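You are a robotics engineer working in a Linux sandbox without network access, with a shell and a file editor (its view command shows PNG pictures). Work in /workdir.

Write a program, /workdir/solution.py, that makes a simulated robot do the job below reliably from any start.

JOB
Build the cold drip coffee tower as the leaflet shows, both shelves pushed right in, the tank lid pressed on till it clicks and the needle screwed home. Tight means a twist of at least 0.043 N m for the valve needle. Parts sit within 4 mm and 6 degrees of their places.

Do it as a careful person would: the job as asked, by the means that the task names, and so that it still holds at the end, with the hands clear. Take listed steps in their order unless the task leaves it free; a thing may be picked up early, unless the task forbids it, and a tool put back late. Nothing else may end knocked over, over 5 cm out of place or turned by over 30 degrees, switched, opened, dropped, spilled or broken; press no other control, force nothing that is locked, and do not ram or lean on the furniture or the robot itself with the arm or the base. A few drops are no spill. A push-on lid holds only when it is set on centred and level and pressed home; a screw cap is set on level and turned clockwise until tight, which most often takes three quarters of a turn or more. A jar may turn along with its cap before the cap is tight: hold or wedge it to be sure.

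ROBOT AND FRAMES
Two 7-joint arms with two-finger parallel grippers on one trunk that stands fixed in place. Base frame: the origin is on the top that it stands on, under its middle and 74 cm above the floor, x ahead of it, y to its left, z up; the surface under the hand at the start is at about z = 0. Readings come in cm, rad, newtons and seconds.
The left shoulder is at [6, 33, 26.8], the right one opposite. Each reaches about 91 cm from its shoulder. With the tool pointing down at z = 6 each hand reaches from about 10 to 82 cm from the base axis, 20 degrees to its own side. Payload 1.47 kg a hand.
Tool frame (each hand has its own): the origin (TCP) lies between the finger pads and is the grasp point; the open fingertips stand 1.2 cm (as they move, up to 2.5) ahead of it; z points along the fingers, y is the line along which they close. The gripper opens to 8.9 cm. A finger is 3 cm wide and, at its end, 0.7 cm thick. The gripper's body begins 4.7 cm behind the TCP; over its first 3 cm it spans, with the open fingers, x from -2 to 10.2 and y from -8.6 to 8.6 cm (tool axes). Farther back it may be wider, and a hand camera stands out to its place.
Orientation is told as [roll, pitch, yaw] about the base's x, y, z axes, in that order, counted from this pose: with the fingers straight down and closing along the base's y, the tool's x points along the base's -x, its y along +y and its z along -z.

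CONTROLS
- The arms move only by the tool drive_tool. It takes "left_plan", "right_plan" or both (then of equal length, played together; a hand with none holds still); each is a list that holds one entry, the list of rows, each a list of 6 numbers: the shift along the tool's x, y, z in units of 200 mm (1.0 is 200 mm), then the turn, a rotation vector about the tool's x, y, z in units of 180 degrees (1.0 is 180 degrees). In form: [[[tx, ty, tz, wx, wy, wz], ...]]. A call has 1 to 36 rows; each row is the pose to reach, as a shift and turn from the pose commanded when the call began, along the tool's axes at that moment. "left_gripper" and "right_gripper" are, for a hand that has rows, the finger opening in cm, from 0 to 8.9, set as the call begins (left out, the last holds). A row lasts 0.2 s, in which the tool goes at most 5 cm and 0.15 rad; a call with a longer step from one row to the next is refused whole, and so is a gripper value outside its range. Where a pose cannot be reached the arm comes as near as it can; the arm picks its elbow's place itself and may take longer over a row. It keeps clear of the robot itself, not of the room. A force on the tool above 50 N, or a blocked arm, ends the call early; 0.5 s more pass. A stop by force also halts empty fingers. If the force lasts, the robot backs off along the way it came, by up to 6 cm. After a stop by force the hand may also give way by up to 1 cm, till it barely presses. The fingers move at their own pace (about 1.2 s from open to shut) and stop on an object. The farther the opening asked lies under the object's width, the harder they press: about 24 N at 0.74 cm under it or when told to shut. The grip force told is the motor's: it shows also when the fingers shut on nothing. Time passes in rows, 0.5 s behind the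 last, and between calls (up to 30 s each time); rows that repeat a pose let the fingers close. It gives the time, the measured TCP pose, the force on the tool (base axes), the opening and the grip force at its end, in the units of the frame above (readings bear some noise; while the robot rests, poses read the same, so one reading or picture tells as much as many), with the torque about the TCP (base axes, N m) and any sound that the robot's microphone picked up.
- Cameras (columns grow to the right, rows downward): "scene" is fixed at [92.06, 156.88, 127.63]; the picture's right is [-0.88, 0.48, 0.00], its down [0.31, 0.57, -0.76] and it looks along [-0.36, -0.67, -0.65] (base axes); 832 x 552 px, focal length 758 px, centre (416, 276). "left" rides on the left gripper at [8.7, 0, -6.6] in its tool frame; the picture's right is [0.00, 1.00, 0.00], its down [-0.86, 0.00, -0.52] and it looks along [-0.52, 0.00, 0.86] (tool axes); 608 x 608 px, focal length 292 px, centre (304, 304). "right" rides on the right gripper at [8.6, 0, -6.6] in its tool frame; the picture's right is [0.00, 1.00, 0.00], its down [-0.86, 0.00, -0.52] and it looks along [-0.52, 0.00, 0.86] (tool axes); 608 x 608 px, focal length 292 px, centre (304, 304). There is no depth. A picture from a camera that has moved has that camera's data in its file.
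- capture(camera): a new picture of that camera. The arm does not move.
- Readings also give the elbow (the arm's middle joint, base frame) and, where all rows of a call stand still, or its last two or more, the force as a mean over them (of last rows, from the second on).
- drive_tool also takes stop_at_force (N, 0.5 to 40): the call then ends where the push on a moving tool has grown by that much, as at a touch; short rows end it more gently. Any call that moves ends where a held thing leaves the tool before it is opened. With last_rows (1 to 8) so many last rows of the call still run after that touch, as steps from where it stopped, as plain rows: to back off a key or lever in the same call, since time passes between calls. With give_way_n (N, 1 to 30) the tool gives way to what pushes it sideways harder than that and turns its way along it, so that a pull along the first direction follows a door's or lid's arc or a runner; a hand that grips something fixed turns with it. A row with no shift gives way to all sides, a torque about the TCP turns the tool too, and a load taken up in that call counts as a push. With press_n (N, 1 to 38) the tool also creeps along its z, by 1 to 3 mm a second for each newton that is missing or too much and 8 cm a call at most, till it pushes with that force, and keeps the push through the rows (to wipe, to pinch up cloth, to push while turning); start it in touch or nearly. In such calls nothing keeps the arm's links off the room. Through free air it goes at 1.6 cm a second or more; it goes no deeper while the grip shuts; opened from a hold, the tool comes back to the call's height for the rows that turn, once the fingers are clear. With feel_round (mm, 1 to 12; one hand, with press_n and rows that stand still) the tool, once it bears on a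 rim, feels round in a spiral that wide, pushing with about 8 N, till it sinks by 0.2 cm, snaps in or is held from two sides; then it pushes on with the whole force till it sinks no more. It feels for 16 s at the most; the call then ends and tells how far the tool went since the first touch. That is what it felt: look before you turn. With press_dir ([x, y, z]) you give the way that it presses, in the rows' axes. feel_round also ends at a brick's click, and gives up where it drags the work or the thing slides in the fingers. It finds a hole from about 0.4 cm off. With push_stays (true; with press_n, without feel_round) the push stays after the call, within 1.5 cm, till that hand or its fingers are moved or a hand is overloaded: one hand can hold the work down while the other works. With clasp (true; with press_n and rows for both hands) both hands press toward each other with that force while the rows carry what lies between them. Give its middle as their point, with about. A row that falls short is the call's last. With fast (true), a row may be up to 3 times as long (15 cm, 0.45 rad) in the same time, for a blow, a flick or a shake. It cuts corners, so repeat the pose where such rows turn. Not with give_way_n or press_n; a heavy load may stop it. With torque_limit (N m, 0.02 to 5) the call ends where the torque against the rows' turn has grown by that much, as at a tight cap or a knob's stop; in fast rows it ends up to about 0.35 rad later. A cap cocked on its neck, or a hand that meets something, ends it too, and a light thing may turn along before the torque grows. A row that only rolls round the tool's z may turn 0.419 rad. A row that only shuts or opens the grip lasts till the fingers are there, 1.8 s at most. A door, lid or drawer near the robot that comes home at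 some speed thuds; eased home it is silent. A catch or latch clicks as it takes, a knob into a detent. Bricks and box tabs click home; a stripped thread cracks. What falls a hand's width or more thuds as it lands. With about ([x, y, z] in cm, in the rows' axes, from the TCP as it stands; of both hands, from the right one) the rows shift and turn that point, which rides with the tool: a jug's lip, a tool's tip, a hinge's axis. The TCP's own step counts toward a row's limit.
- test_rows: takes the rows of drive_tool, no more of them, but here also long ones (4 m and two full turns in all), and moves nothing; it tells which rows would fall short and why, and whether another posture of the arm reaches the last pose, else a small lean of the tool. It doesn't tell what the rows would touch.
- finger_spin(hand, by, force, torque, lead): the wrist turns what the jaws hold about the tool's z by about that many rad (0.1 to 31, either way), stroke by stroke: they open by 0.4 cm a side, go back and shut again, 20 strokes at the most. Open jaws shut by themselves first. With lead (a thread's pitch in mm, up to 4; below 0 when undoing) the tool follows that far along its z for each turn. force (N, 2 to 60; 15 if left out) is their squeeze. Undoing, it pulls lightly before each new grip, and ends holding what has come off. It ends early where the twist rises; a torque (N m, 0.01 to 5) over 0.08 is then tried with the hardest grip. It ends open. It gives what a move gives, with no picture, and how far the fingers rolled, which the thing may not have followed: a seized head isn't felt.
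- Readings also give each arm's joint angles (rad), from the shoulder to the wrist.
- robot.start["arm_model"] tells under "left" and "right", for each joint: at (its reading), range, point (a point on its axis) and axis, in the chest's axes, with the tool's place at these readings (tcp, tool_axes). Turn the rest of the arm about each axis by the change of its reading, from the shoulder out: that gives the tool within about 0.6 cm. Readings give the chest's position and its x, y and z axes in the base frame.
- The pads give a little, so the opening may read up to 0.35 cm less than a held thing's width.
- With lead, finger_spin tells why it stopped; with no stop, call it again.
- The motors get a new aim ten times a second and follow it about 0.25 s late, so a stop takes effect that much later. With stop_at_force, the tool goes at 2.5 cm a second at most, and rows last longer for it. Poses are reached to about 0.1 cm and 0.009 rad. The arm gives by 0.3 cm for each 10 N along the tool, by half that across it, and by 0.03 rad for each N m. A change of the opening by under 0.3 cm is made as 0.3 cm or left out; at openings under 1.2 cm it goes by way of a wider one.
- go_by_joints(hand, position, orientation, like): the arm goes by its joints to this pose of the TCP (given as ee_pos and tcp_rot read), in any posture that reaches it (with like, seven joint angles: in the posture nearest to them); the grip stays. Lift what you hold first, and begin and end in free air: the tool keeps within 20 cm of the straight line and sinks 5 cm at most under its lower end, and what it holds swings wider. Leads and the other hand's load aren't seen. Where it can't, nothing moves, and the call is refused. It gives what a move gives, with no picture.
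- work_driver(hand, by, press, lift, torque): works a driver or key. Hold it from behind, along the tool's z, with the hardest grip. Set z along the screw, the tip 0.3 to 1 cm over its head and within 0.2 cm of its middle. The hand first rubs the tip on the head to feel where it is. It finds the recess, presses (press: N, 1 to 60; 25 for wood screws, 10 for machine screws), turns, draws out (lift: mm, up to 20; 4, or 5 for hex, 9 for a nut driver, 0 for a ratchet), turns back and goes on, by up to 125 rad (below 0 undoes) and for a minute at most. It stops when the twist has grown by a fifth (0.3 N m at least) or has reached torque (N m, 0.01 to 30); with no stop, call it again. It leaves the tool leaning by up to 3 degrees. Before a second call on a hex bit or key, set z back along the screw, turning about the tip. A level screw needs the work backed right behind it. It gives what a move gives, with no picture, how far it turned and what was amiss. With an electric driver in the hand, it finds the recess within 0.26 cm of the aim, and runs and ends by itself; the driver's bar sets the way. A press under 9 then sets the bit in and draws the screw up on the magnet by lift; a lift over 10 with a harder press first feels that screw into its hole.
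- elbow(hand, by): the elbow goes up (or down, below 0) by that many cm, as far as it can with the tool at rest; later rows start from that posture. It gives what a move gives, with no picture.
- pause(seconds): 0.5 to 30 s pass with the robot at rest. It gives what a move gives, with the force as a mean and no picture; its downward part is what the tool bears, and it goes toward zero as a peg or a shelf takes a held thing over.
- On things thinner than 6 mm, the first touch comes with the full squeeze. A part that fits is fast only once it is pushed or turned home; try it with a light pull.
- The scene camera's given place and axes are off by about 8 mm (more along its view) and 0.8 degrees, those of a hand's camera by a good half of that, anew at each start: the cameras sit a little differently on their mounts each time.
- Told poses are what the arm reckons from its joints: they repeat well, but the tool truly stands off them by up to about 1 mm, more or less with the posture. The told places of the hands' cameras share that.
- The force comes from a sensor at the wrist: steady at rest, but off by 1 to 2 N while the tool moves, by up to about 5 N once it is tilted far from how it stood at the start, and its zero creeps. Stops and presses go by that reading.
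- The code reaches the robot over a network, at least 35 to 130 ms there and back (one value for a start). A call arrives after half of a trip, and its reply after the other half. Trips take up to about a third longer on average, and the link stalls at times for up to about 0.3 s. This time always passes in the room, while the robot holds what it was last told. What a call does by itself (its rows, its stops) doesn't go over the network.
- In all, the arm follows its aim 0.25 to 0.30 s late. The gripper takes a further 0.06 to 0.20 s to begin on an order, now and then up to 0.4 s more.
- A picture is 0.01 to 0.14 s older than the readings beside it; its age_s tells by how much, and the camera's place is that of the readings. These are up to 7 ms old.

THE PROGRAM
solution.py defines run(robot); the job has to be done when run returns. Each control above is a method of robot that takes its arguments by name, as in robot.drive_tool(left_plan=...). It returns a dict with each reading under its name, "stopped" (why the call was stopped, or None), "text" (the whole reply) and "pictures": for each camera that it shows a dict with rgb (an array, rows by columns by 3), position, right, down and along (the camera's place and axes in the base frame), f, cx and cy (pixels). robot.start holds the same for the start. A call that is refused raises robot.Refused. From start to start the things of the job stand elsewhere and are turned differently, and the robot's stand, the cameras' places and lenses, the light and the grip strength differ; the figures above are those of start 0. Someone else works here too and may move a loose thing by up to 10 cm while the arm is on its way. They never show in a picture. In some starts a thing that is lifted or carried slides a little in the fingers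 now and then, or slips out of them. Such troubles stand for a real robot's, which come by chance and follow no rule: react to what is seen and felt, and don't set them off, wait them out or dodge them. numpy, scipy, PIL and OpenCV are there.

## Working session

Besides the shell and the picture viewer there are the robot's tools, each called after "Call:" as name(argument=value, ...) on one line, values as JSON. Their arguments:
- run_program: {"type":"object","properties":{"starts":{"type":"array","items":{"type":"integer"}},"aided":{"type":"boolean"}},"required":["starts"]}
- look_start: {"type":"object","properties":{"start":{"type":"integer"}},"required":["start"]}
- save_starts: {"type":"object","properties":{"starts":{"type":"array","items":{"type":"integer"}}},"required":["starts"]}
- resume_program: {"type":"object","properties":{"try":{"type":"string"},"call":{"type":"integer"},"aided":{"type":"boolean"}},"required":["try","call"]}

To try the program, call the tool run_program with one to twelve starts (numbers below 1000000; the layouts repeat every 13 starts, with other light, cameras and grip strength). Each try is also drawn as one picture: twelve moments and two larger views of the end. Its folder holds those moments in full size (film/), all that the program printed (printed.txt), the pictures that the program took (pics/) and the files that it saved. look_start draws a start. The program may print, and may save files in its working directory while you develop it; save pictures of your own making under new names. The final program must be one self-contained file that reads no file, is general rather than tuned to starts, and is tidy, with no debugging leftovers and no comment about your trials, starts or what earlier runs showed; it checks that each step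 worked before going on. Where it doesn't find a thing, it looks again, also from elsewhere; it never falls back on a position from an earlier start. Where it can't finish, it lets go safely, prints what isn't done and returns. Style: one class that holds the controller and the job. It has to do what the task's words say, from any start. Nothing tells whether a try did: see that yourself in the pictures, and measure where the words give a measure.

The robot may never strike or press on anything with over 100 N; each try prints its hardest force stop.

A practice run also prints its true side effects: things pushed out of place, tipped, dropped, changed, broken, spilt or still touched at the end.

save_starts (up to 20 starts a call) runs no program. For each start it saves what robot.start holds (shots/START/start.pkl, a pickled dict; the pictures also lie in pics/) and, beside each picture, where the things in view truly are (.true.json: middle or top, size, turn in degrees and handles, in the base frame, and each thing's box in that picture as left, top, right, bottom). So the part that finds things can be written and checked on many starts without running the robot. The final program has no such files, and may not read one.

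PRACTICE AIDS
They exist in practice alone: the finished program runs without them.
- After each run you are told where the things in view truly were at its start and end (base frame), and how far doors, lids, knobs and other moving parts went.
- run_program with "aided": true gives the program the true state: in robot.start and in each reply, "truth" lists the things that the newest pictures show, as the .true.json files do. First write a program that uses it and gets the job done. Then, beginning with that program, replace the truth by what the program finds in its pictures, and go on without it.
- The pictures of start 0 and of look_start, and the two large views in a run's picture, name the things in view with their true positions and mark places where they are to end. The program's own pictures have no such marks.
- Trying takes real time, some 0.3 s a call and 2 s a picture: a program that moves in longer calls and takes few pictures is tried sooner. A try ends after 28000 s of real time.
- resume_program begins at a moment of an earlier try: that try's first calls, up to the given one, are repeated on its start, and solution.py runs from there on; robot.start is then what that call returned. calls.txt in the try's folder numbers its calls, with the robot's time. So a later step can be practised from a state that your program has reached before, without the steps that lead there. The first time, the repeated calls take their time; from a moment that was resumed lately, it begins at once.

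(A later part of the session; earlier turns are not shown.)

View /workdir/runs/044_start33/film.png

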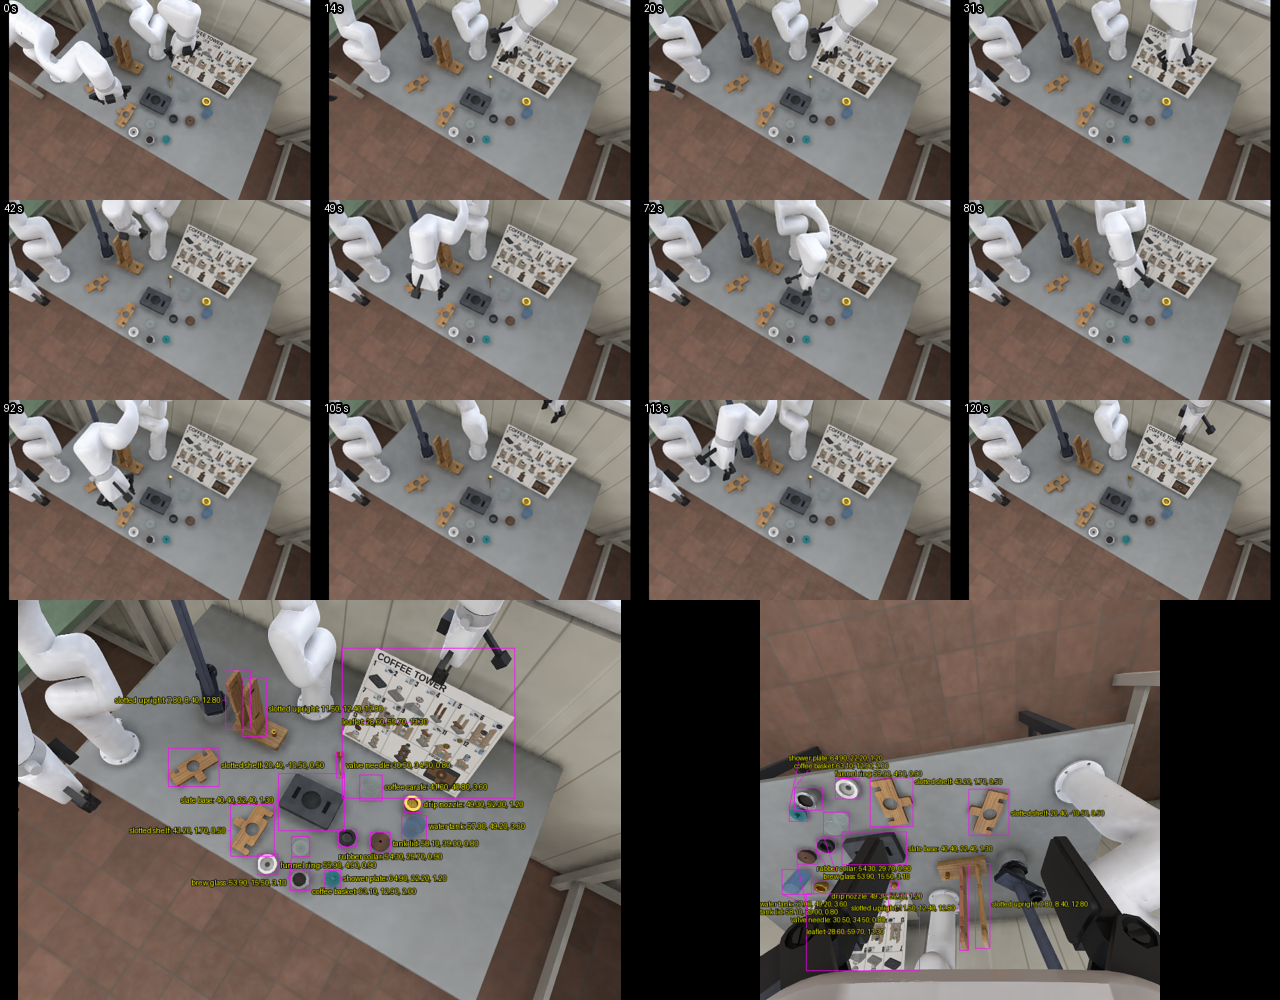

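```bash
cd /workdir; ls; ls dev; wc -l dev/*.py; cat dev/core.py
```

```text
dev
dev_old1
dev_old2
pics
runs
shots
solution.py
start0
__pycache__
cal.py
core.py
dbg.py
exp.py
fake.py
fitdev.py
full.py
job.py
layouts.pkl
lib.py
mont.py
mounts011.pkl
offline.py
ortho.py
ov.py
see.py
st_at_needle.pkl
st_at_needle031.pkl
st_basket.pkl
st_basket_held.pkl
st_carafe.pkl
st_collar.pkl
st_collar_held.pkl
st_firstupright.pkl
st_firstupright_held.pkl
st_glass.pkl
st_glass_held.pkl
st_lid.pkl
st_lid028.pkl
st_lid_held.pkl
st_lowershelf.pkl
st_lowershelf_held.pkl
st_needle_held.pkl
st_needle_held029.pkl
st_needle_in.pkl
st_needle_in030.pkl
st_nozzle.pkl
st_nozzle_held.pkl
st_plate.pkl
st_plate023.pkl
st_plate_held.pkl
st_pressed.pkl
st_ring.pkl
st_ring_held.pkl
st_secondupright.pkl
st_secondupright_held.pkl
st_survey.pkl
st_survey1.pkl
st_tank.pkl
st_tank_held.pkl
st_uppershelf.pkl
st_uppershelf_held.pkl
    26 dev/cal.py
   430 dev/core.py
    67 dev/dbg.py
    73 dev/exp.py
    76 dev/fake.py
    78 dev/fitdev.py
     5 dev/full.py
   675 dev/job.py
   105 dev/lib.py
    14 dev/mont.py
    36 dev/offline.py
    11 dev/ortho.py
    38 dev/ov.py
   348 dev/see.py
  1982 total
import numpy as np
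from scipy.spatial import ConvexHull
from scipy.spatial.transform import Rotation

UP = np.array([0.0, 0.0, 1.0])
TOOL_DOWN = np.diag([-1.0, 1.0, -1.0])
HANDS = ("left", "right")
FULL_OPEN = 8.9
JOINT_BOUNDS = np.array([(-3.0, -1.2, -2.0, 0.3, -3.2, -1.7, -3.2), (3.0, 1.9, 2.0, 3.2, 3.2, 3.0, 3.2)])

MAST = np.array([(0, 0, 3, 6.0), (0, 0, 10, 5.0), (-9, 0, 11, 3.5)]
                + [(-1 - 19 * t, 0, 12 + 76 * t, 3.0) for t in np.linspace(0, 1.2, 20)])


def unit(v):
    v = np.asarray(v, float)
    return v / np.linalg.norm(v, axis=-1, keepdims=True)


def heading(angle):
    return np.array([np.cos(angle), np.sin(angle), 0.0])


def frame(position=(0, 0, 0), rotation=np.eye(3)):
    pose = np.eye(4)
    pose[:3, :3], pose[:3, 3] = rotation, position
    return pose


def spin(axis, angle):
    return Rotation.from_euler(axis, angle).as_matrix()


def standing(position, yaw=0.0):
    return frame(position, spin("z", yaw))


def tool_pose(position, yaw, lean=0.0):
    """Fingers down, the camera toward yaw + pi; a positive lean lifts the camera's side."""
    return frame(position, spin("z", yaw) @ spin("y", lean) @ TOOL_DOWN)


def shifted(pose, offset):
    return frame(offset) @ pose


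def apply(pose, points):
    return np.asarray(points, float) @ pose[:3, :3].T + pose[:3, 3]


def yaw_of(pose):
    return np.arctan2(pose[1, 0], pose[0, 0])


def tip_length(opening):
    """How far the fingertips stand ahead of the TCP."""
    return np.sqrt(5.5 ** 2 - (opening / 2 - 0.9) ** 2) - 3.0


def hand_balls(opening):
    """Spheres (x, y, z, radius) that cover the hand, in the tool frame."""
    half, tip = opening / 2, tip_length(opening)
    side = [(x, half + 0.45, tip - 0.6, 0.6) for x in (-0.95, 0, 0.95)]
    side += [(x, half + 0.75, tip - z, 0.85) for x in (-0.7, 0.7) for z in (1.8, 3.2, 4.6)]
    side += [(0, half + 2.5, tip - 6, 1.2), (0, 4.5 + 0.72 * half, -4.7 - 0.4 * half, 1.2),
             (0, 3, -6.8, 2.5), (0, 2.1, -10, 3.1)]
    middle = [(0, 0, -6.8, 2.5), (0, 0, -13.5, 4.4), (9.1, 0, -7.7, 2.0),
              (6.6, 0, -9.6, 0.9), (4.9, 0, -10.7, 0.9), (-4.2, 0.7, -9.4, 1.5), (-4.2, -0.7, -9.4, 1.5), (-4.2, 0, -11.2, 1.9)]
    return np.array(side + [(x, -y, z, r) for x, y, z, r in side] + middle)


def solid(pose, centre, half, radius=0.0):
    """A box with half sizes `half`, widened by `radius` in its x-y plane."""
    return np.r_[apply(pose, centre), np.linalg.inv(pose[:3, :3]).T.ravel(), half, radius]


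def distance_to(solids, points):
    """Signed distance from each point to the nearest solid."""
    points = np.asarray(points)
    nearest = np.full(points.shape[:-1], 1e3)
    for s in solids:
        d = np.abs((points - s[:3]) @ s[3:12].reshape(3, 3)) - s[12:15]
        flat = (np.hypot(np.maximum(d[..., 0], 0), np.maximum(d[..., 1], 0))
                + np.minimum(np.maximum(d[..., 0], d[..., 1]), 0) - s[15])
        nearest = np.minimum(nearest, np.hypot(np.maximum(flat, 0), np.maximum(d[..., 2], 0))
                             + np.minimum(np.maximum(flat, d[..., 2]), 0))
    return nearest


def ball_gap(a, b):
    """Least gap between two sets of spheres, for each posture."""
    d = np.linalg.norm(a[..., :, None, :3] - b[..., None, :, :3], axis=-1)
    return (d - a[..., :, None, 3] - b[..., None, :, 3]).min(axis=(-1, -2))


class OutOfReach(RuntimeError):
    """The hand cannot get to where it is wanted."""


class Core:
    def __init__(self, robot):
        self.robot = robot
        self.state = dict(robot.start)
        self.rng = np.random.default_rng(0)
        self.chains = {hand: self.read_chain(hand) for hand in HANDS}
        self.aims = {hand: self.measured(hand) for hand in HANDS}
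        self.hand = "left"
        self.things = {}
        self.astray = {}
        self.held = None
        self.load = np.zeros((0, 4))
        self.room = None
        self.shunned = []
        self.sounds = ""

    # ---- readings ----

    def call(self, control, **arguments):
        reply = getattr(self.robot, control)(**arguments)
        self.state.update(reply)
        self.sounds += str(reply.get("heard") or "")
        if reply.get("stopped"):
            self.aims[self.hand] = self.measured()
            if self.held and "left the tool" in reply["stopped"]:
                self.lose()
        return reply

    def lose(self):
        """Notes that the held thing is gone, and where to look for it."""
        self.astray[self.held] = self.measured()[:3, 3] * [1, 1, 0]
        self.held, self.load = None, np.zeros((0, 4))
        raise RuntimeError("it slipped out of the fingers")

    def reading(self, name, hand=None):
        return np.array(self.state[f"{hand or self.hand}_{name}"], float)

    def measured(self, hand=None):
        turn = Rotation.from_euler("xyz", self.reading("tcp_rot", hand)).as_matrix()
        return frame(self.reading("ee_pos", hand), turn @ TOOL_DOWN)

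    @property
    def aim(self):
        return self.aims[self.hand]

    # ---- kinematics ----

    def read_chain(self, hand):
        model = self.state["arm_model"][hand]
        chest = frame(self.state["chest position"], np.transpose(self.state["chest axes"]))
        axes = unit(model["axis"]) @ chest[:3, :3].T
        tool = frame(model["tcp"], Rotation.from_matrix(np.transpose(model["tool_axes"])).as_matrix())
        low, high = np.clip(np.transpose(model["range"]), *JOINT_BOUNDS)
        return dict(at=np.array(model["at"]), low=low, high=high, axes=axes, tool=chest @ tool,
                    points=apply(chest, model["point"]), side=np.sign(axes[0, 2]),
                    cross=np.cross(np.eye(3), axes[:, None]))

    def forward(self, q, hand=None):
        """Tool poses, joint points and joint axes for an array of postures."""
        chain = self.chains[hand or self.hand]
        change = (np.atleast_2d(q) - chain["at"])[..., None, None]
        cross = chain["cross"]
        turns = np.eye(3) + np.sin(change) * cross + (1 - np.cos(change)) * (cross @ cross)
        pose = np.tile(np.eye(4), (len(turns), 1, 1))
        points, axes = np.zeros((2, len(turns), 7, 3))
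        for j in range(7):
            points[:, j] = pose[:, :3, :3] @ chain["points"][j] + pose[:, :3, 3]
            axes[:, j] = pose[:, :3, :3] @ chain["axes"][j]
            pose[:, :3, :3] = pose[:, :3, :3] @ turns[:, j]
            pose[:, :3, 3] = points[:, j] - pose[:, :3, :3] @ chain["points"][j]
        return pose @ chain["tool"], points, axes

    def inverse(self, goals, q, rounds):
        """Moves each posture by least joint motion to its goal; tells which got there."""
        chain = self.chains[self.hand]
        q = np.array(q, float)
        for _ in range(rounds):
            poses, points, axes = self.forward(q)
            turn = Rotation.from_matrix(goals[:, :3, :3] @ poses[:, :3, :3].transpose(0, 2, 1))
            error = np.c_[(goals[:, :3, 3] - poses[:, :3, 3]) / 25, turn.as_rotvec()]
            levers = np.cross(axes, poses[:, None, :3, 3] - points) / 25
            jacobian = np.concatenate([levers, axes], axis=2)
            normal = jacobian.transpose(0, 2, 1) @ jacobian + 1e-3 * np.eye(6)
            step = (jacobian @ np.linalg.solve(normal, error[..., None]))[..., 0]
            q += step / np.maximum(1, np.abs(step).max(axis=1, keepdims=True) / 0.4)
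            q[:, 4::2] = (q[:, 4::2] + np.pi) % (2 * np.pi) - np.pi
            q[:, :4] = np.clip(q[:, :4], chain["low"][:4], chain["high"][:4])
        inside = np.all((q > chain["low"] + 0.07) & (q < chain["high"] - 0.07), axis=1)
        return q, inside & (np.linalg.norm(error, axis=1) < 4e-3)

    def arm_balls(self, q, hand=None):
        """Tool poses, and spheres over the arm: seven up to the upper arm, the elbow, the rest."""
        poses, p, a = self.forward(q, hand)
        side = self.chains[hand or self.hand]["side"]
        shoulder, upper, elbow, wrist = p[:, 0], p[:, 2] - p[:, 0], p[:, 3], p[:, 4]
        fore, back = -side * a[:, 4], -poses[:, :3, 2]
        balls = [(shoulder - 22 * UP, 5.8), (shoulder - 15 * UP, 5.2), (shoulder - 8 * UP, 5.2),
                 (shoulder, 5.4), (shoulder + 7.5 * side * a[:, 1], 5.4),
                 (shoulder + 0.27 * upper + 6 * side * a[:, 1], 5.4),
                 (shoulder + 0.5 * upper + side * a[:, 1], 5.4), (shoulder + 0.75 * upper, 5.2),
                 (elbow, 5.4), (elbow - 6.5 * side * a[:, 3], 5.4),
                 (wrist + 28 * fore - 4 * side * a[:, 3], 5.4), (wrist + 21 * fore, 5.0),
                 (wrist + 14 * fore, 5.0), (wrist + 7 * fore - 4 * side * a[:, 5], 4.5),
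                 (wrist - 5 * side * a[:, 5], 4.8), (wrist + side * a[:, 5], 4.6),
                 (poses[:, :3, 3] + 24.5 * back, 5.0), (poses[:, :3, 3] + 18.5 * back, 4.2)]
        return poses, np.stack([np.c_[c, np.full(len(c), r)] for c, r in balls], axis=1)

    # ---- keeping clear ----

    def obstacles(self, without=()):
        return [s for name, pose in self.things.items() if name not in without
                for s in self.solids_of(name, pose)]

    def carried_balls(self, poses, opening):
        local = np.vstack([hand_balls(opening), self.load])
        centres = local[:, :3] @ poses[:, :3, :3].transpose(0, 2, 1) + poses[:, None, :3, 3]
        return np.concatenate([centres, np.broadcast_to(local[:, 3:], centres.shape[:2] + (1,))], axis=2)

    def hand_gap(self, poses, opening, near=()):
        """Gap between the hand with its load and all things but those that it works on."""
        balls = self.carried_balls(poses, opening)
        return (distance_to(self.obstacles(near), balls[..., :3]) - balls[..., 3]).min(axis=1)

    def arm_gap(self, q, opening):
        """Gap between the arm and the things, the table, the walls and the rest of the robot."""
        other = HANDS[self.hand == "left"]
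        other_pose, other_arm = self.arm_balls(self.reading("joint angles", other), other)
        other_hand = hand_balls(FULL_OPEN)
        fixed = np.vstack([MAST, other_arm[0], np.c_[apply(other_pose[0], other_hand[:, :3]), other_hand[:, 3]]])
        poses, arm = self.arm_balls(q)
        outer = np.concatenate([arm[:, 12:], self.carried_balls(poses, opening)], axis=1)
        links = arm[:, 6:]
        gaps = [(distance_to(self.obstacles(), arm[:, 4:, :3]) - arm[:, 4:, 3]).min(axis=1) - 0.5,
                (links[..., 2] - links[..., 3]).min(axis=1) - 1,
                ball_gap(links, fixed) - 1, ball_gap(outer, fixed) - 1, ball_gap(outer, arm[:, :8]) - 1.4]
        gaps += [20 * np.abs(q - posture).max(axis=1) - 3 for posture in self.shunned]
        if self.room is not None:
            beyond = [(balls[..., :2] @ self.room[:, :2].T + self.room[:, 2]).max(axis=(1, 2)) for balls in (arm[:, 7:12], outer)]
            gaps += [2 - beyond[0], 11 - beyond[1]]
        self.why = np.array(gaps)
        return np.min(gaps, axis=0)

    def mark_room(self):
        """The walls are unseen, so the elbows keep to the hull of places that are surely free."""
        spots = [chain["points"][0] + 11 * heading(a) for chain in self.chains.values()
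                 for a in np.arange(12) * np.pi / 6]
        spots += [s[:3] + corner * s[12:15] @ s[3:12].reshape(3, 3).T for s in self.obstacles()
                  for corner in np.array([(1, 1, 0), (1, -1, 0), (-1, 1, 0), (-1, -1, 0)])]
        spots += [self.robot.start[f"{hand}_ee_pos"] for hand in HANDS] + [(36, 38, 0), (36, -38, 0)]
        self.room = ConvexHull(np.array(spots)[:, :2]).equations

    def choose(self, routes, opening, near=(), costs=0.0, least=0.3):
        """Picks the best of some routes of tool poses; gives its index and first posture."""
        routes = np.array(routes)
        gaps = self.hand_gap(routes.reshape(-1, 4, 4), opening, near).reshape(routes.shape[:2]).min(axis=1)
        costs = costs + np.maximum(0, 2.5 - gaps) ** 2
        order = [i for i in np.argsort(costs) if gaps[i] > least]
        if not order:
            raise OutOfReach("there is no room for the hand")
        index, q = np.zeros(0, int), np.zeros((0, 7))
        for attempt in range(7):
            fresh = self.rng.choice(order[:12 * (attempt + 1)], 300 - len(index))
            index, q = np.r_[index, fresh], np.r_[q, self.guesses(routes[fresh, 0])]
            q, cost = self.postures(routes[index], q, opening)
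            cost += costs[index]
            ranked = np.argsort(cost)
            best = ranked[0]
            if cost[best] < (2.5, 4, 6, 12, 12, 12, 50)[attempt] + costs[order[0]]:
                return index[best], q[best]
            kept = np.tile(ranked[:15], 10)
            index, q = index[kept], q[kept] + 0.3 * self.rng.normal(size=(150, 7)) * (np.arange(150) >= 15)[:, None]
        raise OutOfReach("no free posture reaches there")

    def guesses(self, poses):
        """Random postures, some with the wrist turned over, from which to seek these poses."""
        chain = self.chains[self.hand]
        toward = poses[:, :2, 3] - chain["points"][0, :2]
        spread = self.rng.choice([0.15, 0.5, 1.0], (len(poses), 1)) * [1, 0.5, 1.2, 0.3, 1.4, 0.5, 0]
        q = [0, 0.1, 0, 1.8, 0, 1.2, 0] + spread * self.rng.normal(size=(len(poses), 7))
        q[:, 0] += chain["side"] * np.arctan2(toward[:, 1], toward[:, 0])
        q[1::4, 4:6] = self.rng.uniform((-3, -1), (3, 0), (len(q[1::4]), 2))
        q[::10] = self.reading("joint angles")
        return q

    def postures(self, routes, guesses, opening):
        """The posture near each guess at which its route begins, and the cost of going on from there."""
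        chain, now = self.chains[self.hand], self.reading("joint angles")
        first, good = self.inverse(routes[:, 0], guesses, 30)
        q, cost = first.copy(), np.where(good, 0.0, 1e4)
        for poses in routes.transpose(1, 0, 2, 3):
            alive = np.flatnonzero(cost < 1e4)
            if not len(alive):
                break
            moved, good = self.inverse(poses[alive], q[alive], 6)
            good &= np.abs(moved - q[alive]).max(axis=1) < 1.0
            gap = self.arm_gap(moved, opening)
            slack = np.minimum(moved - chain["low"], chain["high"] - moved).min(axis=1)
            strain = (0.4 * np.maximum(0, 3.5 - gap) ** 2 + 100 * (gap < 0.8) + 8 * np.maximum(0, 0.4 - slack)
                      + 4 * np.maximum(0, 1.0 - moved[:, 3]) + 0.5 * np.abs(moved[:, [2, 4]]).sum(axis=1)
                      + 4 * np.maximum(0, 0.35 - np.abs(moved[:, 5])) + 4 * (moved[:, 5] < 0))
            cost[alive] = np.where(good, np.maximum(cost[alive], strain), 1e4)
            q[alive] = moved
        return first, cost + 0.15 * np.abs(first - now).sum(axis=1) + (8 if self.held else 2) * (first[:, 5] * now[5] < 0)

    def gaps_along(self, a, b):
        """Tool poses and gaps along the straight way between two postures."""
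        q = np.linspace(a, b, int(np.abs(b - a).max() / 0.04) + 2)
        opening = float(self.reading("opening"))
        poses = self.forward(q)[0]
        balls = self.carried_balls(poses, opening)
        return q, poses, np.min([self.arm_gap(q, opening) + 1, self.hand_gap(poses, opening),
                                 (balls[..., 2] - balls[..., 3]).min(axis=1) - 5.5], axis=0)

    def find_way(self, start, goal, sway):
        """Postures with free straight ways between them, on which the tool tilts by `sway` at most."""
        ends = [min(2.5, gap - 0.2 * abs(gap)) for gap in (self.gaps_along(q, q)[2][0] for q in (start, goal))]
        ups = self.forward([start, goal])[0][:, 2, :3]
        sway += np.arccos(min(1, ups[0] @ ups[1])) / 2

        def reach(a, b):
            """How far the straight way from a to b is free."""
            q, poses, gaps = self.gaps_along(a, b)
            need = np.min([np.full(len(q), 2.5)] + [end + 5 * np.abs(q - at).max(axis=1)
                                                   for end, at in zip(ends, (start, goal))], axis=0)
            free = (gaps >= np.where(need > 0, need, need - 1)) & ((poses[:, 2, :3] @ ups.T).max(axis=1) > np.cos(sway))
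            return b if free.all() else q[max(0, free.argmin() - 2)]

        def grow(tree, target):
            way = min(tree, key=lambda w: np.abs(w[-1] - target).sum())
            new = reach(way[-1], target)
            if np.abs(new - way[-1]).max() > 0.1 or new is target:
                tree.append(way + [new])
                return tree[-1]
            return None

        if reach(start, goal) is goal:
            return [start, goal]
        trees, spread = ([[start]], [[goal]]), np.linspace(0.15, 1.1, 1200)[:, None]
        targets = start + (goal - start) * np.clip(self.rng.uniform(-0.3, 1.3, (len(spread), 1)), 0, 1)
        poses = self.forward(targets)[0]
        level = Rotation.from_rotvec(np.cross(poses[:, :3, :3] @ unit(ups.sum(axis=0)), UP))
        poses[::2, :3, :3] = (level.as_matrix() @ poses[:, :3, :3])[::2]
        poses[:, :3, 3] += spread * (self.rng.normal(size=(len(spread), 3)) * [16, 16, 10] + 10 * UP)
        targets, good = self.inverse(poses, targets + 0.6 * spread * self.rng.normal(size=targets.shape), 12)
        for attempt, target in enumerate(targets[good & (self.arm_gap(targets, FULL_OPEN) > 1.5)]):
            mine = grow(trees[attempt % 2], target)
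            theirs = mine and grow(trees[1 - attempt % 2], mine[-1])
            if theirs and theirs[-1] is mine[-1]:
                way = theirs + mine[-2::-1] if attempt % 2 else mine + theirs[-2::-1]
                short = [0]
                while short[-1] < len(way) - 1:
                    short.append(next(j for j in range(len(way) - 1, short[-1], -1)
                                      if j == short[-1] + 1 or reach(way[short[-1]], way[j]) is way[j]))
                return [way[j] for j in short]
        return None

    # ---- moving ----

    def travel(self, way):
        """Goes through some postures in legs that keep near their straight lines; tells whether it could."""
        legs = list(zip(way, way[1:]))
        while legs:
            a, b = legs.pop(0)
            poses = self.forward(np.linspace(a, b, 15))[0]
            path = poses[:, :3, 3]
            stray = path - np.linspace(path[0], path[-1], 15)
            straight = np.linalg.norm(stray, axis=1).max() < 12 and path[:, 2].min() > path[[0, -1], 2].min() - 3
            if straight and self.take_posture(b):
                continue
            if np.abs(b - a).max() < 0.6 and straight:
                self.shunned.append(b)
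                return False
            legs[:0] = [(a, (a + b) / 2), ((a + b) / 2, b)]
        return True

    def take_posture(self, q):
        """Goes to a posture by the joints; tells whether the robot found a way."""
        pose = self.forward(q)[0][0]
        angles = Rotation.from_matrix(pose[:3, :3] @ TOOL_DOWN).as_euler("xyz")
        try:
            reply = self.call("go_by_joints", hand=self.hand, position=pose[:3, 3].tolist(),
                              orientation=angles.tolist(), like=q.tolist())
        except self.robot.Refused:
            return False
        if reply["stopped"]:
            raise RuntimeError(f"the arm was stopped on its way: {reply['stopped']}")
        self.aims[self.hand] = pose
        return True

    def go(self, routes, opening, near=(), costs=0.0, least=0.3):
        """Goes round all known things to the first pose of the best route; gives that route's index."""
        costs, self.shunned = costs + np.zeros(len(routes)), []
        for sway in (0.3, 0.5, 1.9, 1.9, 1.9):
            index, posture = self.choose(routes, opening, near, costs, least)
            now = self.reading("joint angles")
            way = self.find_way(now, posture, 1.9 if now[5] * posture[5] < 0 else sway + 0.6 * (not self.held))
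            if way and self.travel(way):
                return index
            costs[index] += 3
        raise OutOfReach("no free way leads there")

    def line(self, goal, step=3.0, opening=None, hold=0, **limits):
        """Drives the tool straight to a pose; tells whether one of the limits stopped it on the way."""
        while True:
            start = self.aim
            change = np.linalg.inv(start) @ goal
            shift, turn = change[:3, 3], Rotation.from_matrix(change[:3, :3]).as_rotvec()
            count = int(max(np.linalg.norm(shift) / step, np.linalg.norm(turn) / min(0.12, step / 10))) + 1
            parts = np.minimum(np.arange(1, min(count + hold, 36) + 1) / count, 1)
            rows = np.outer(parts, np.r_[shift / 20, turn / np.pi])
            arguments = {f"{self.hand}_plan": [rows.tolist()], **limits}
            if opening is not None:
                arguments[f"{self.hand}_gripper"] = float(opening)
            reply = self.call("drive_tool", **arguments)
            stopped, done = reply["stopped"] or "", parts[-1]
            if "left the tool" in stopped:
                continue
            if "short by" in reply["text"] or stopped and not limits:
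                self.aims[self.hand] = self.measured()
                raise (RuntimeError if stopped else OutOfReach)(f"the tool fell short of its pose {stopped}")
            if stopped:
                if "on the row's line" not in stopped or not shift.any():
                    return True
                done = (np.linalg.inv(start) @ self.measured())[:3, 3] @ shift / (shift @ shift)
            self.aims[self.hand] = start @ frame(shift * done, Rotation.from_rotvec(turn * done).as_matrix())
            if stopped or done == 1:
                return bool(stopped)

    def grip(self, opening):
        self.line(self.aim, opening=opening)
        return float(self.reading("opening"))
```

```bash
cd /workdir; cat dev/see.py
```

```text
from functools import lru_cache

import cv2
from core import *

# Colours against the table top: log brightness, log red/green, log blue/green, and their spreads.
COLOURS = {
    "table": (-0.08, 0.0, 0.0, 0.19, 0.018, 0.02),
    "glass": (0.05, -0.055, 0.0, 0.22, 0.02, 0.025),
    "white": (0.5, 0.01, 0.0, 0.15, 0.03, 0.035),
    "paper": (0.35, 0.045, -0.07, 0.22, 0.02, 0.03),
    "slate": (-0.5, -0.018, 0.045, 0.16, 0.018, 0.022),
    "rubber": (-0.9, 0.02, 0.05, 0.28, 0.022, 0.028),
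    "coffee": (-1.0, 0.11, -0.02, 0.3, 0.035, 0.035),
    "teal": (-0.2, -0.52, 0.03, 0.35, 0.16, 0.05),
    "blue": (-0.2, -0.23, 0.22, 0.3, 0.07, 0.07),
    "gold": (-0.15, 0.18, -0.78, 0.5, 0.13, 0.22),
    "brown": (-0.5, 0.22, -0.14, 0.25, 0.04, 0.05),
    "wood": (-0.15, 0.26, -0.37, 0.4, 0.045, 0.085),
}
LABELS = {name: i for i, name in enumerate([*COLOURS, "other", "hidden"])}
LABELS["coffee"] = LABELS["rubber"]


def disc(radius, bottom, top, x=0.0):
    return (x, 0, bottom, top, radius, radius, radius)


SOCKET = disc(0.8, 3.2, 4.5, 5.5)
# Each shape: its colour, its slabs and its holes, as x, y, bottom, top, half sizes, corner radius.
SHAPES = {
    "base": ("slate", [(0, 0, 0, 2.6, 8.49, 5.99, 0.8)],
             [disc(3.0, 1, 2.6), (-5.2, 0, 1, 2.6, 0.65, 2.05, 0), (5.2, 0, 1, 2.6, 0.65, 2.05, 0)]),
    "block": ("wood", [(0, 0, 0, 2.3, 8.5, 4, 0.8), SOCKET], []),
    "upright": ("wood", [(0, 0, 1.7, 24.5, 0.6, 3, 0.05), (0, 0, 0, 1.7, 0.6, 2, 0.05)], []),
    "shelf": ("wood", [(0, 0, 0, 1, 7.59, 2.99, 0.5), (0, -4.2, 0, 1, 1.39, 1.99, 0.5)],
              [disc(2.06, -1, 1), (-5.2, 2.4, -1, 1, 0.65, 1.6, 0), (5.2, 2.4, -1, 1, 0.65, 1.6, 0)]),
    "carafe": ("glass", [disc(2.88, 0, 7.2)], [disc(2.68, 1, 7.2)]),
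    "ring": ("white", [disc(2.88, 0.8, 1.7), disc(2.52, 0, 0.8)], [disc(2.05, 1, 1.7)]),
    "collar": ("rubber", [disc(2.59, 0.8, 1.8), disc(1.98, 0, 0.8)], [disc(1.65, 0, 1.8)]),
    "glass": ("glass", [disc(2.48, 1.6, 6.1), disc(1.52, 0, 1.6)], [disc(2.28, 2, 6.1)]),
    "basket": ("coffee", [disc(2.67, 3, 4), disc(2.13, 0, 3)], [disc(1.88, 3, 4)]),
    "plate": ("teal", [disc(2.4, 0.6, 0.9), disc(1.75, 0, 0.6), disc(0.65, 0.9, 2.4)], []),
    "nozzle": ("gold", [disc(2.59, 1.15, 2.3), disc(1.98, 0, 1.15)], [disc(1.65, 1, 2.3)]),
    "tank": ("blue", [disc(2.88, 1.1, 7.1), disc(1.52, 0, 1.1)], [disc(2.68, 2, 7.1)]),
    "lid": ("brown", [disc(2.89, 0.7, 1.6), disc(2.55, 0, 0.7)], [disc(0.4, 0, 1.6)]),
    "needle": ("gold", [disc(1.18, 7, 8.5), disc(0.25, 0.5, 7)], []),
    "leaflet": ("paper", [(0, 0, -0.3, 0, 21, 16.3, 0.05)], []),
}
RACK_SLOTS = (0.0, -5.5)
SHAPES["rack"] = ("wood", SHAPES["block"][1] + [(x, 0, 2.3, 25.1, 0.6, 3, 0.05) for x in RACK_SLOTS], [])
CLEAR = ("carafe", "glass", "tank")
AT_REST = {"needle": frame((7.67, 0, 0.21), spin("y", -1.43)), "leaflet": frame((0, 0, 13.25), spin("x", 0.942))}
CAMERA = frame((8.65, 0, -6.57), spin("y", -0.543) @ spin("z", np.pi / 2))
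ON_TABLE = np.array([1.0, 1.0, 0, 0, 0, 0.1])


def kind_of(name):
    return name.split()[-1]


def apart(a, b):
    return np.linalg.norm(a[:2, 3] - b[:2, 3])


def nudge(change):
    return frame(change[:3], Rotation.from_rotvec(change[3:]).as_matrix())


def solids(slabs, pose=np.eye(4)):
    return [solid(pose, (x, y, (low + high) / 2), (half_x - r, half_y - r, (high - low) / 2), r)
            for x, y, low, high, half_x, half_y, r in slabs]


@lru_cache(None)
def outline(slab, spacing):
    """Points round a slab's footprint, and their outward normals."""
    def steps(length):
        count = round(length / spacing)
        return (np.arange(count) + 0.5) / max(count, 1)

    x, y, _, _, half_x, half_y, radius = slab
    inner, rows = np.array([half_x - radius, half_y - radius, 0]), []
    for k, signs in enumerate([(1, 1, 0), (-1, 1, 0), (-1, -1, 0), (1, -1, 0)]):
        corner, side = inner * signs + (x, y, 0), 2 * inner[k % 2]
        rows += [(corner, heading((k + t) * np.pi / 2)) for t in steps(radius * np.pi / 2)]
        rows += [(corner + t * side * heading((k + 2) * np.pi / 2), heading((k + 1) * np.pi / 2)) for t in steps(side)]
    centres, normals = np.reshape(rows, (-1, 2, 3)).transpose(1, 0, 2)
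    return centres + radius * normals, normals


def in_material(kind, points):
    _, slabs, holes = SHAPES[kind]
    return (distance_to(solids(slabs), points) < 0) & (distance_to(solids(holes), points) > 0)


@lru_cache(None)
def rims(kind):
    """Points and tangents of a shape's level edges."""
    _, slabs, holes = SHAPES[kind]
    edges = []
    for slab, level, outward in ([(s, k, 1) for s in slabs for k in (2, 3)] + [(h, 3, -1) for h in holes]):
        points, normals = outline(slab, {"leaflet": 1.0, "upright": 0.12}.get(kind, 0.25))
        points, out, away = points + slab[level] * UP, 0.05 * outward * normals, 0.05 * UP * (2 * level - 5)
        sharp = in_material(kind, points - out - away) & ~in_material(kind, points + out - away)
        sharp &= ~in_material(kind, points - out + away)
        edges.append(np.c_[points, np.cross(UP, normals)][sharp])
    return np.vstack(edges)


def edges_from(kind, eye):
    """A shape's level edges and its upright outlines, as seen from a point in its own frame."""
    edges = [rims(kind)]
    for slab in SHAPES[kind][1]:
        points = outline(slab, 0.04)[0]
        bearing = np.angle(((points - eye) @ [1, 1j, 0]) / ((points.mean(axis=0) - eye) @ [1, 1j, 0]))
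        if np.ptp(bearing) < 3:
            edges += [[np.r_[points[i] + z * UP, UP]] for i in (bearing.argmin(), bearing.argmax())
                      for z in np.arange(slab[2] + 0.25, slab[3] - 0.2, 0.3)]
    return np.vstack(edges)


@lru_cache(None)
def probes(kind):
    """Points where a shape at rest shows its colours, those colours, and points just clear of it."""
    colour, slabs, holes = SHAPES[kind]
    if kind == "basket":
        slabs, holes = [disc(1.8, 3.7, 4)], []
    elif kind in ("ring", "collar", "plate", "nozzle", "lid"):
        slabs = slabs[:1]
    pick, inside, colours, around = np.random.default_rng(0).choice, [], [], []
    for slab in slabs:
        size, height = max(slab[4:6]), slab[3] - slab[2]
        points, normals = outline(slab, size / 5)
        inset = size if slab == SOCKET or size < 0.3 else min(0.15 * size, 0.8, *slab[4:6])
        within = np.vstack([points - inset * normals + z * UP
                            for z in np.linspace(slab[3] - 0.1, slab[2] + 0.1, int(height / 1.2) + 1)])
        within = within[(distance_to(solids(holes), within) > 0) | (kind in CLEAR)]
        inside += list(pick(within, 48 // len(slabs)))
        colours += [LABELS["gold" if slab == SOCKET else colour]] * (48 // len(slabs))
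        if slab != SOCKET and height < 10:
            clear = points + (0.6 + 0.4 * height) * normals + (slab[2] + height / 2) * UP
            around += list(clear[distance_to(solids(slabs), clear) > 0.5])
    rest = AT_REST.get(kind, np.eye(4))
    return apply(rest, inside), np.array(colours), apply(rest, pick(around, min(32, len(around)), replace=False))


def label_colours(rgb):
    logs = np.log(cv2.GaussianBlur(rgb.astype(np.float32), (0, 0), 1.0) + 8)
    tint = np.dstack([logs.mean(axis=2), logs[..., 0] - logs[..., 1], logs[..., 2] - logs[..., 1]])
    table, spread = np.array([4.9, 0.01, -0.05], np.float32), np.array([0.45, 0.15, 0.15])
    for shrink in (1, 0.5, 0.2):
        grey = np.all(np.abs(tint[:450:4, ::4] - table) < spread * [1, shrink, shrink], axis=2)
        table = np.median(tint[:450:4, ::4][grey], axis=0) if grey.any() else table
    tint -= table
    coarse = tint[::4, ::4]
    grey = np.all(np.abs(coarse) < [0.45, 0.025, 0.025], axis=2).astype(np.float32)
    light = cv2.GaussianBlur(grey * coarse[..., 0], (0, 0), 8) / (cv2.GaussianBlur(grey, (0, 0), 8) + 0.05)
    tint[..., 0] -= cv2.resize(light, rgb.shape[1::-1])
    costs = [cv2.transform(((tint - c[:3]) / c[3:]) ** 2, np.full((1, 3), 0.5)) + np.log(c[3:].prod())
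             for c in np.array(list(COLOURS.values()), np.float32)]
    nearest = np.argmin(costs + [np.full(rgb.shape[:2], 2.0, np.float32)], axis=0)
    labels = np.array(list(LABELS.values()), np.uint8)[nearest]
    paper = cv2.morphologyEx((labels == LABELS["paper"]).astype(np.uint8), cv2.MORPH_OPEN, np.ones((3, 3)))
    paper = cv2.morphologyEx(paper, cv2.MORPH_CLOSE, np.ones((9, 9)))
    sheets = cv2.findContours(paper, cv2.RETR_EXTERNAL, cv2.CHAIN_APPROX_SIMPLE)[0]
    return cv2.drawContours(labels, [s for s in sheets if cv2.contourArea(s) > 3000], -1, LABELS["paper"], -1)


def find_edges(image, pixels, normals, reach):
    """The distance to the clearest edge across each pixel, and that edge's contrast."""
    steps = np.arange(-reach - 1, reach + 1.01, 0.25)
    profile = 0
    for aside in (-1, 0, 1):
        spots = (pixels + aside * normals[:, ::-1] * [-1, 1])[:, None] + steps[:, None] * normals[:, None]
        profile = profile + cv2.remap(image, spots.astype(np.float32), None, cv2.INTER_CUBIC) / 3
    contrast = np.linalg.norm(profile[:, 4:] - profile[:, :-4], axis=2)
    before, here, after = contrast[:, :-2], contrast[:, 1:-1], contrast[:, 2:]
    merit = (here >= after) * (here > before) * np.sqrt(here) * np.exp(-(steps[3:-3] / reach) ** 2 / 2)
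    best = np.arange(len(pixels)), merit.argmax(axis=1)
    before, here, after, found = before[best], here[best], after[best], merit[best] > 0
    between = 0.125 * (before - after) / np.minimum(before - 2 * here + after, -1e-6)
    return (steps[3:-3][best[1]] + between) * found, here * found


class See(Core):
    def __init__(self, robot):
        super().__init__(robot)
        self.mounts = {hand: CAMERA for hand in HANDS}
        self.hold = None

    def solids_of(self, name, pose):
        return solids(SHAPES[kind_of(name)][1], pose)

    # ---- seeing ----

    def look(self):
        picture = self.call("capture", camera=self.hand)["pictures"][self.hand]
        rgb = np.ascontiguousarray(picture["rgb"])
        lab = cv2.cvtColor(rgb.astype(np.float32) / 255, cv2.COLOR_RGB2Lab)
        view = dict(hand=self.hand, tool=self.measured(), f=picture["f"], lab=cv2.GaussianBlur(lab, (0, 0), 0.7),
                    centre=np.array([picture["cx"], picture["cy"]]) - 0.5, labels=label_colours(rgb))
        hand = hand_balls(float(self.reading("opening")))
        hand = np.c_[apply(view["tool"], hand[:, :3]), hand[:, 3]]
        arms = [self.arm_balls(self.reading("joint angles", h), h)[1][0, :12 if h == self.hand else None] for h in HANDS]
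        groups = [hand[first + np.array(part)] for first in (0, 13) for part in (range(9), (5, 8, 9), (9, 10), (10, 11))]
        round_ball, camera = unit(np.random.default_rng(0).normal(size=(150, 3))), self.camera(view)
        covers = [(0.0, balls) for balls in groups]
        covers += [(np.linalg.norm(ball[:3] - camera[:3, 3]), ball[None]) for ball in np.vstack([MAST, *arms])]
        sight = view["sight"] = np.full(rgb.shape[:2], np.inf, np.float32)
        for distance, balls in sorted(covers, key=lambda cover: -cover[0]):
            points = (balls[:, None, :3] + balls[:, None, 3:] * round_ball).reshape(-1, 3)
            points = points[(points - camera[:3, 3]) @ camera[:3, 2] > 1]
            if len(points):
                cv2.fillConvexPoly(sight, cv2.convexHull(self.project(view, points).astype(np.int32)), distance)
        sight[int(view["centre"][1] + 0.78 * view["f"]):] = sight[:3] = sight[:, :3] = sight[:, -3:] = 0
        view["labels"][sight < np.inf] = LABELS["hidden"]
        return view

    def camera(self, view):
        return view["tool"] @ self.mounts[view["hand"]]

    def project(self, view, points, camera=None):
        camera = self.camera(view) if camera is None else camera
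        local = (points - camera[:3, 3]) @ camera[:3, :3]
        return local[..., :2] / np.maximum(local[..., 2:], 0.01) * view["f"] + view["centre"]

    def sample(self, view, layer, points):
        pixels = np.clip(self.project(view, points) + 0.5, 0, np.array(view[layer].shape[::-1]) - 1).astype(int)
        return view[layer][pixels[..., 1], pixels[..., 0]]

    def visible_edges(self, view, name, pose):
        """Those edges of a thing, in its own frame, that nothing hides from the camera."""
        eye = self.camera(view)[:3, 3]
        edges = edges_from(kind_of(name), apply(np.linalg.inv(pose), eye))
        points = apply(pose, edges[:, :3])
        in_sight = self.sample(view, "sight", points) > np.linalg.norm(points - eye, axis=1)
        edges, points = edges[in_sight], points[in_sight]
        depths = np.r_[0.2, 0.4, np.arange(0.8, 32, 0.8)]
        rays = points[:, None] + np.minimum(depths, np.linalg.norm(eye - points, axis=1)[:, None])[..., None] \
            * unit(eye - points)[:, None]
        things = {other: at for other, at in self.things.items() if other not in CLEAR and apart(at, pose) < 35}
        if self.held:
            things[self.held] = view["tool"] @ self.hold
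        screens = [s for other, at in {**things, name: pose}.items() for s in self.solids_of(other, at)]
        return edges[np.all(distance_to(screens, rays) > -0.03, axis=1)]

    def fit(self, views, name, pose, slack, reach=0.5, pivot=None, mount_slack=np.zeros(6)):
        """Moves a pose, and if asked the camera's mount, till the thing's edges lie on those seen.

        Gives the pose, the mount and the share of the edges that were found.
        """
        pivot = standing(pose[:3, 3], yaw_of(pose)) if pivot is None else pivot
        slack, change = np.r_[slack, mount_slack], np.zeros(12)
        free = np.flatnonzero(slack)

        def moved(change):
            return pivot @ nudge(change[:6]) @ np.linalg.inv(pivot) @ pose

        def pixels(view, points, change):
            return self.project(view, apply(moved(change), points), self.camera(view) @ nudge(change[6:]))

        for stage, share in enumerate((1, 0.7, 0.5, 0.35, 0.2, 0.1, 0, 0)):
            if stage % 3 == 0:
                visible = [(view, self.visible_edges(view, name, moved(change))) for view in views]
                visible = [(view, edges) for view, edges in visible if len(edges) > 8]
            if not visible:
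                return pose, self.mounts[self.hand], 0.0
            rows = []
            for view, edges in visible:
                at = pixels(view, edges[:, :3], change)
                normals = unit(pixels(view, edges[:, :3] + 0.01 * edges[:, 3:], change) - at)[:, ::-1] * [-1, 1]
                distance = np.linalg.norm(apply(moved(change), edges[:, :3]) - self.camera(view)[:3, 3], axis=1)
                width = 1.5 + share * reach * view["f"] / np.median(distance)
                offsets, contrast = find_edges(view["lab"], at, normals, width)
                slopes = [((pixels(view, edges[:, :3], change + 1e-4 * np.eye(12)[j]) - at) * normals).sum(axis=1) / 1e-4
                          for j in free]
                rows.append(np.c_[offsets, contrast, np.full(len(at), width), np.transpose(slopes)])
            rows = np.vstack(rows)
            (offsets, contrast, width), slopes, step = rows[:, :3].T, rows[:, 3:], np.zeros(len(free))
            for _ in range(6):
                miss = offsets - slopes @ step
                weights = contrast ** 2 / (contrast ** 2 + 2) / (1 + (3 * miss / width) ** 2) ** 1.5 / width ** 2
                step = np.linalg.solve(slopes.T @ (slopes * weights[:, None]) + np.diag(slack[free] ** -2.0),
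                                       slopes.T @ (weights * offsets) - change[free] / slack[free] ** 2)
            change[free] += step
        found = np.mean((np.abs(miss) < 0.9) & (contrast > 1.2))
        return moved(change), self.mounts[self.hand] @ nudge(change[6:]), found

    def colour_match(self, views, kind, places):
        """How well a thing at rest at each place (x, y, yaw) suits the colours in each view."""
        inside, colours, around = probes(kind)
        local = np.vstack([inside, around])
        flat = (places[:, :2] @ [1, 1j])[:, None] + np.exp(1j * places[:, 2:]) * (local @ [1, 1j, 0])
        points = np.dstack([flat.real, flat.imag, np.broadcast_to(local[:, 2], flat.shape)])
        own, matches = LABELS[SHAPES[kind][0]], []
        for view in views:
            on, off = np.split(self.sample(view, "labels", points), [len(inside)], axis=1)
            hits = (on == colours) + 0.6 * (kind == "needle") * (on == LABELS["wood"])
            filled = hits.sum(axis=1) / (0.7 * (on != LABELS["hidden"]).sum(axis=1) + 0.3 * len(inside))
            matches.append(filled * ((off == LABELS["table"]).mean(axis=1) + 2 * (off != own).mean(axis=1)) / 3)
        return np.array(matches)

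    def search(self, views, name, near=None, radius=13.0):
        """The pose and the merit of the likeliest place for a thing on the table."""
        kind = kind_of(name)
        (inside, colours, _), turned = probes(kind), kind in ("base", "block", "rack", "shelf", "needle", "leaflet")
        others = [s for s in self.obstacles([name]) if s[2] - s[14] < 1.5]

        def allowed(places):
            centres = np.c_[places[:, :2], np.ones(len(places))]
            within = np.linalg.norm(centres[:, :2] - ((30, 0) if near is None else near[:2]), axis=1)
            return places[(within < (95 if near is None else radius)) & (distance_to(others, centres) > (1 if turned else 2.5))]

        places, seed = [np.zeros((0, 3))], colours.min()
        for view in views:
            pixels = np.argwhere(view["labels"] == seed)[:, ::-1]
            if len(pixels):
                count, camera = (12000 if turned else 2500) * (1 if near is None else 2), self.camera(view)
                rays = np.c_[(self.rng.choice(pixels, count) - view["centre"]) / view["f"], np.ones(count)]
                rays, probe = rays @ camera[:3, :3].T, self.rng.choice(inside[colours == seed], count)
                hits = camera[:3, 3] + rays * ((probe[:, 2] - camera[2, 3]) / np.minimum(rays[:, 2], -0.01))[:, None]
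                yaws = self.rng.uniform(-np.pi, np.pi, count) * turned
                flat = hits @ [1, 1j, 0] - np.exp(1j * yaws) * (probe @ [1, 1j, 0])
                seeds = allowed(np.c_[flat.real, flat.imag, yaws])
                places.append(seeds[np.argsort(-self.colour_match([view], kind, seeds)[0])[:400]])
        places = np.vstack(places)
        if not len(places):
            return None, 0.0
        for spread, keep in ((1.0, 24), (0.5, 12), (0.25, 8), (0.12, 5), (0, 3)):
            ranked, places = places[np.argsort(-(self.colour_match(views, kind, places) ** 2).sum(axis=0))], []
            while len(ranked) and len(places) < keep:
                places.append(ranked[0])
                ranked = ranked[(np.linalg.norm(ranked[:, :2] - ranked[0, :2], axis=1) > 3)
                                | (np.cos(ranked[:, 2] - ranked[0, 2]) < 0.8)]
            if spread:
                jitter = self.rng.normal(size=(80, 1, 3)) * spread * [1, 1, 0.12 * turned]
                places = allowed((np.reshape(places, (-1, 3)) + jitter * (np.arange(80) > 0)[:, None, None]).reshape(-1, 3))
        best = None, 0.0
        for place in places:
            matches = self.colour_match(views, kind, place[None])[:, 0]
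            chosen = [views[i] for i in np.argsort(-matches)[:3] if matches[i] > 0.7 * matches.max()]
            pose = standing((*place[:2], 0), place[2])
            pose, _, found = self.fit(chosen, name, pose @ AT_REST.get(kind, np.eye(4)),
                                      ON_TABLE * [1, 1, 1, 1, 1, turned], 0.6, pose)
            if matches.max() * found > best[1]:
                best = pose, matches.max() * found
        return best
```

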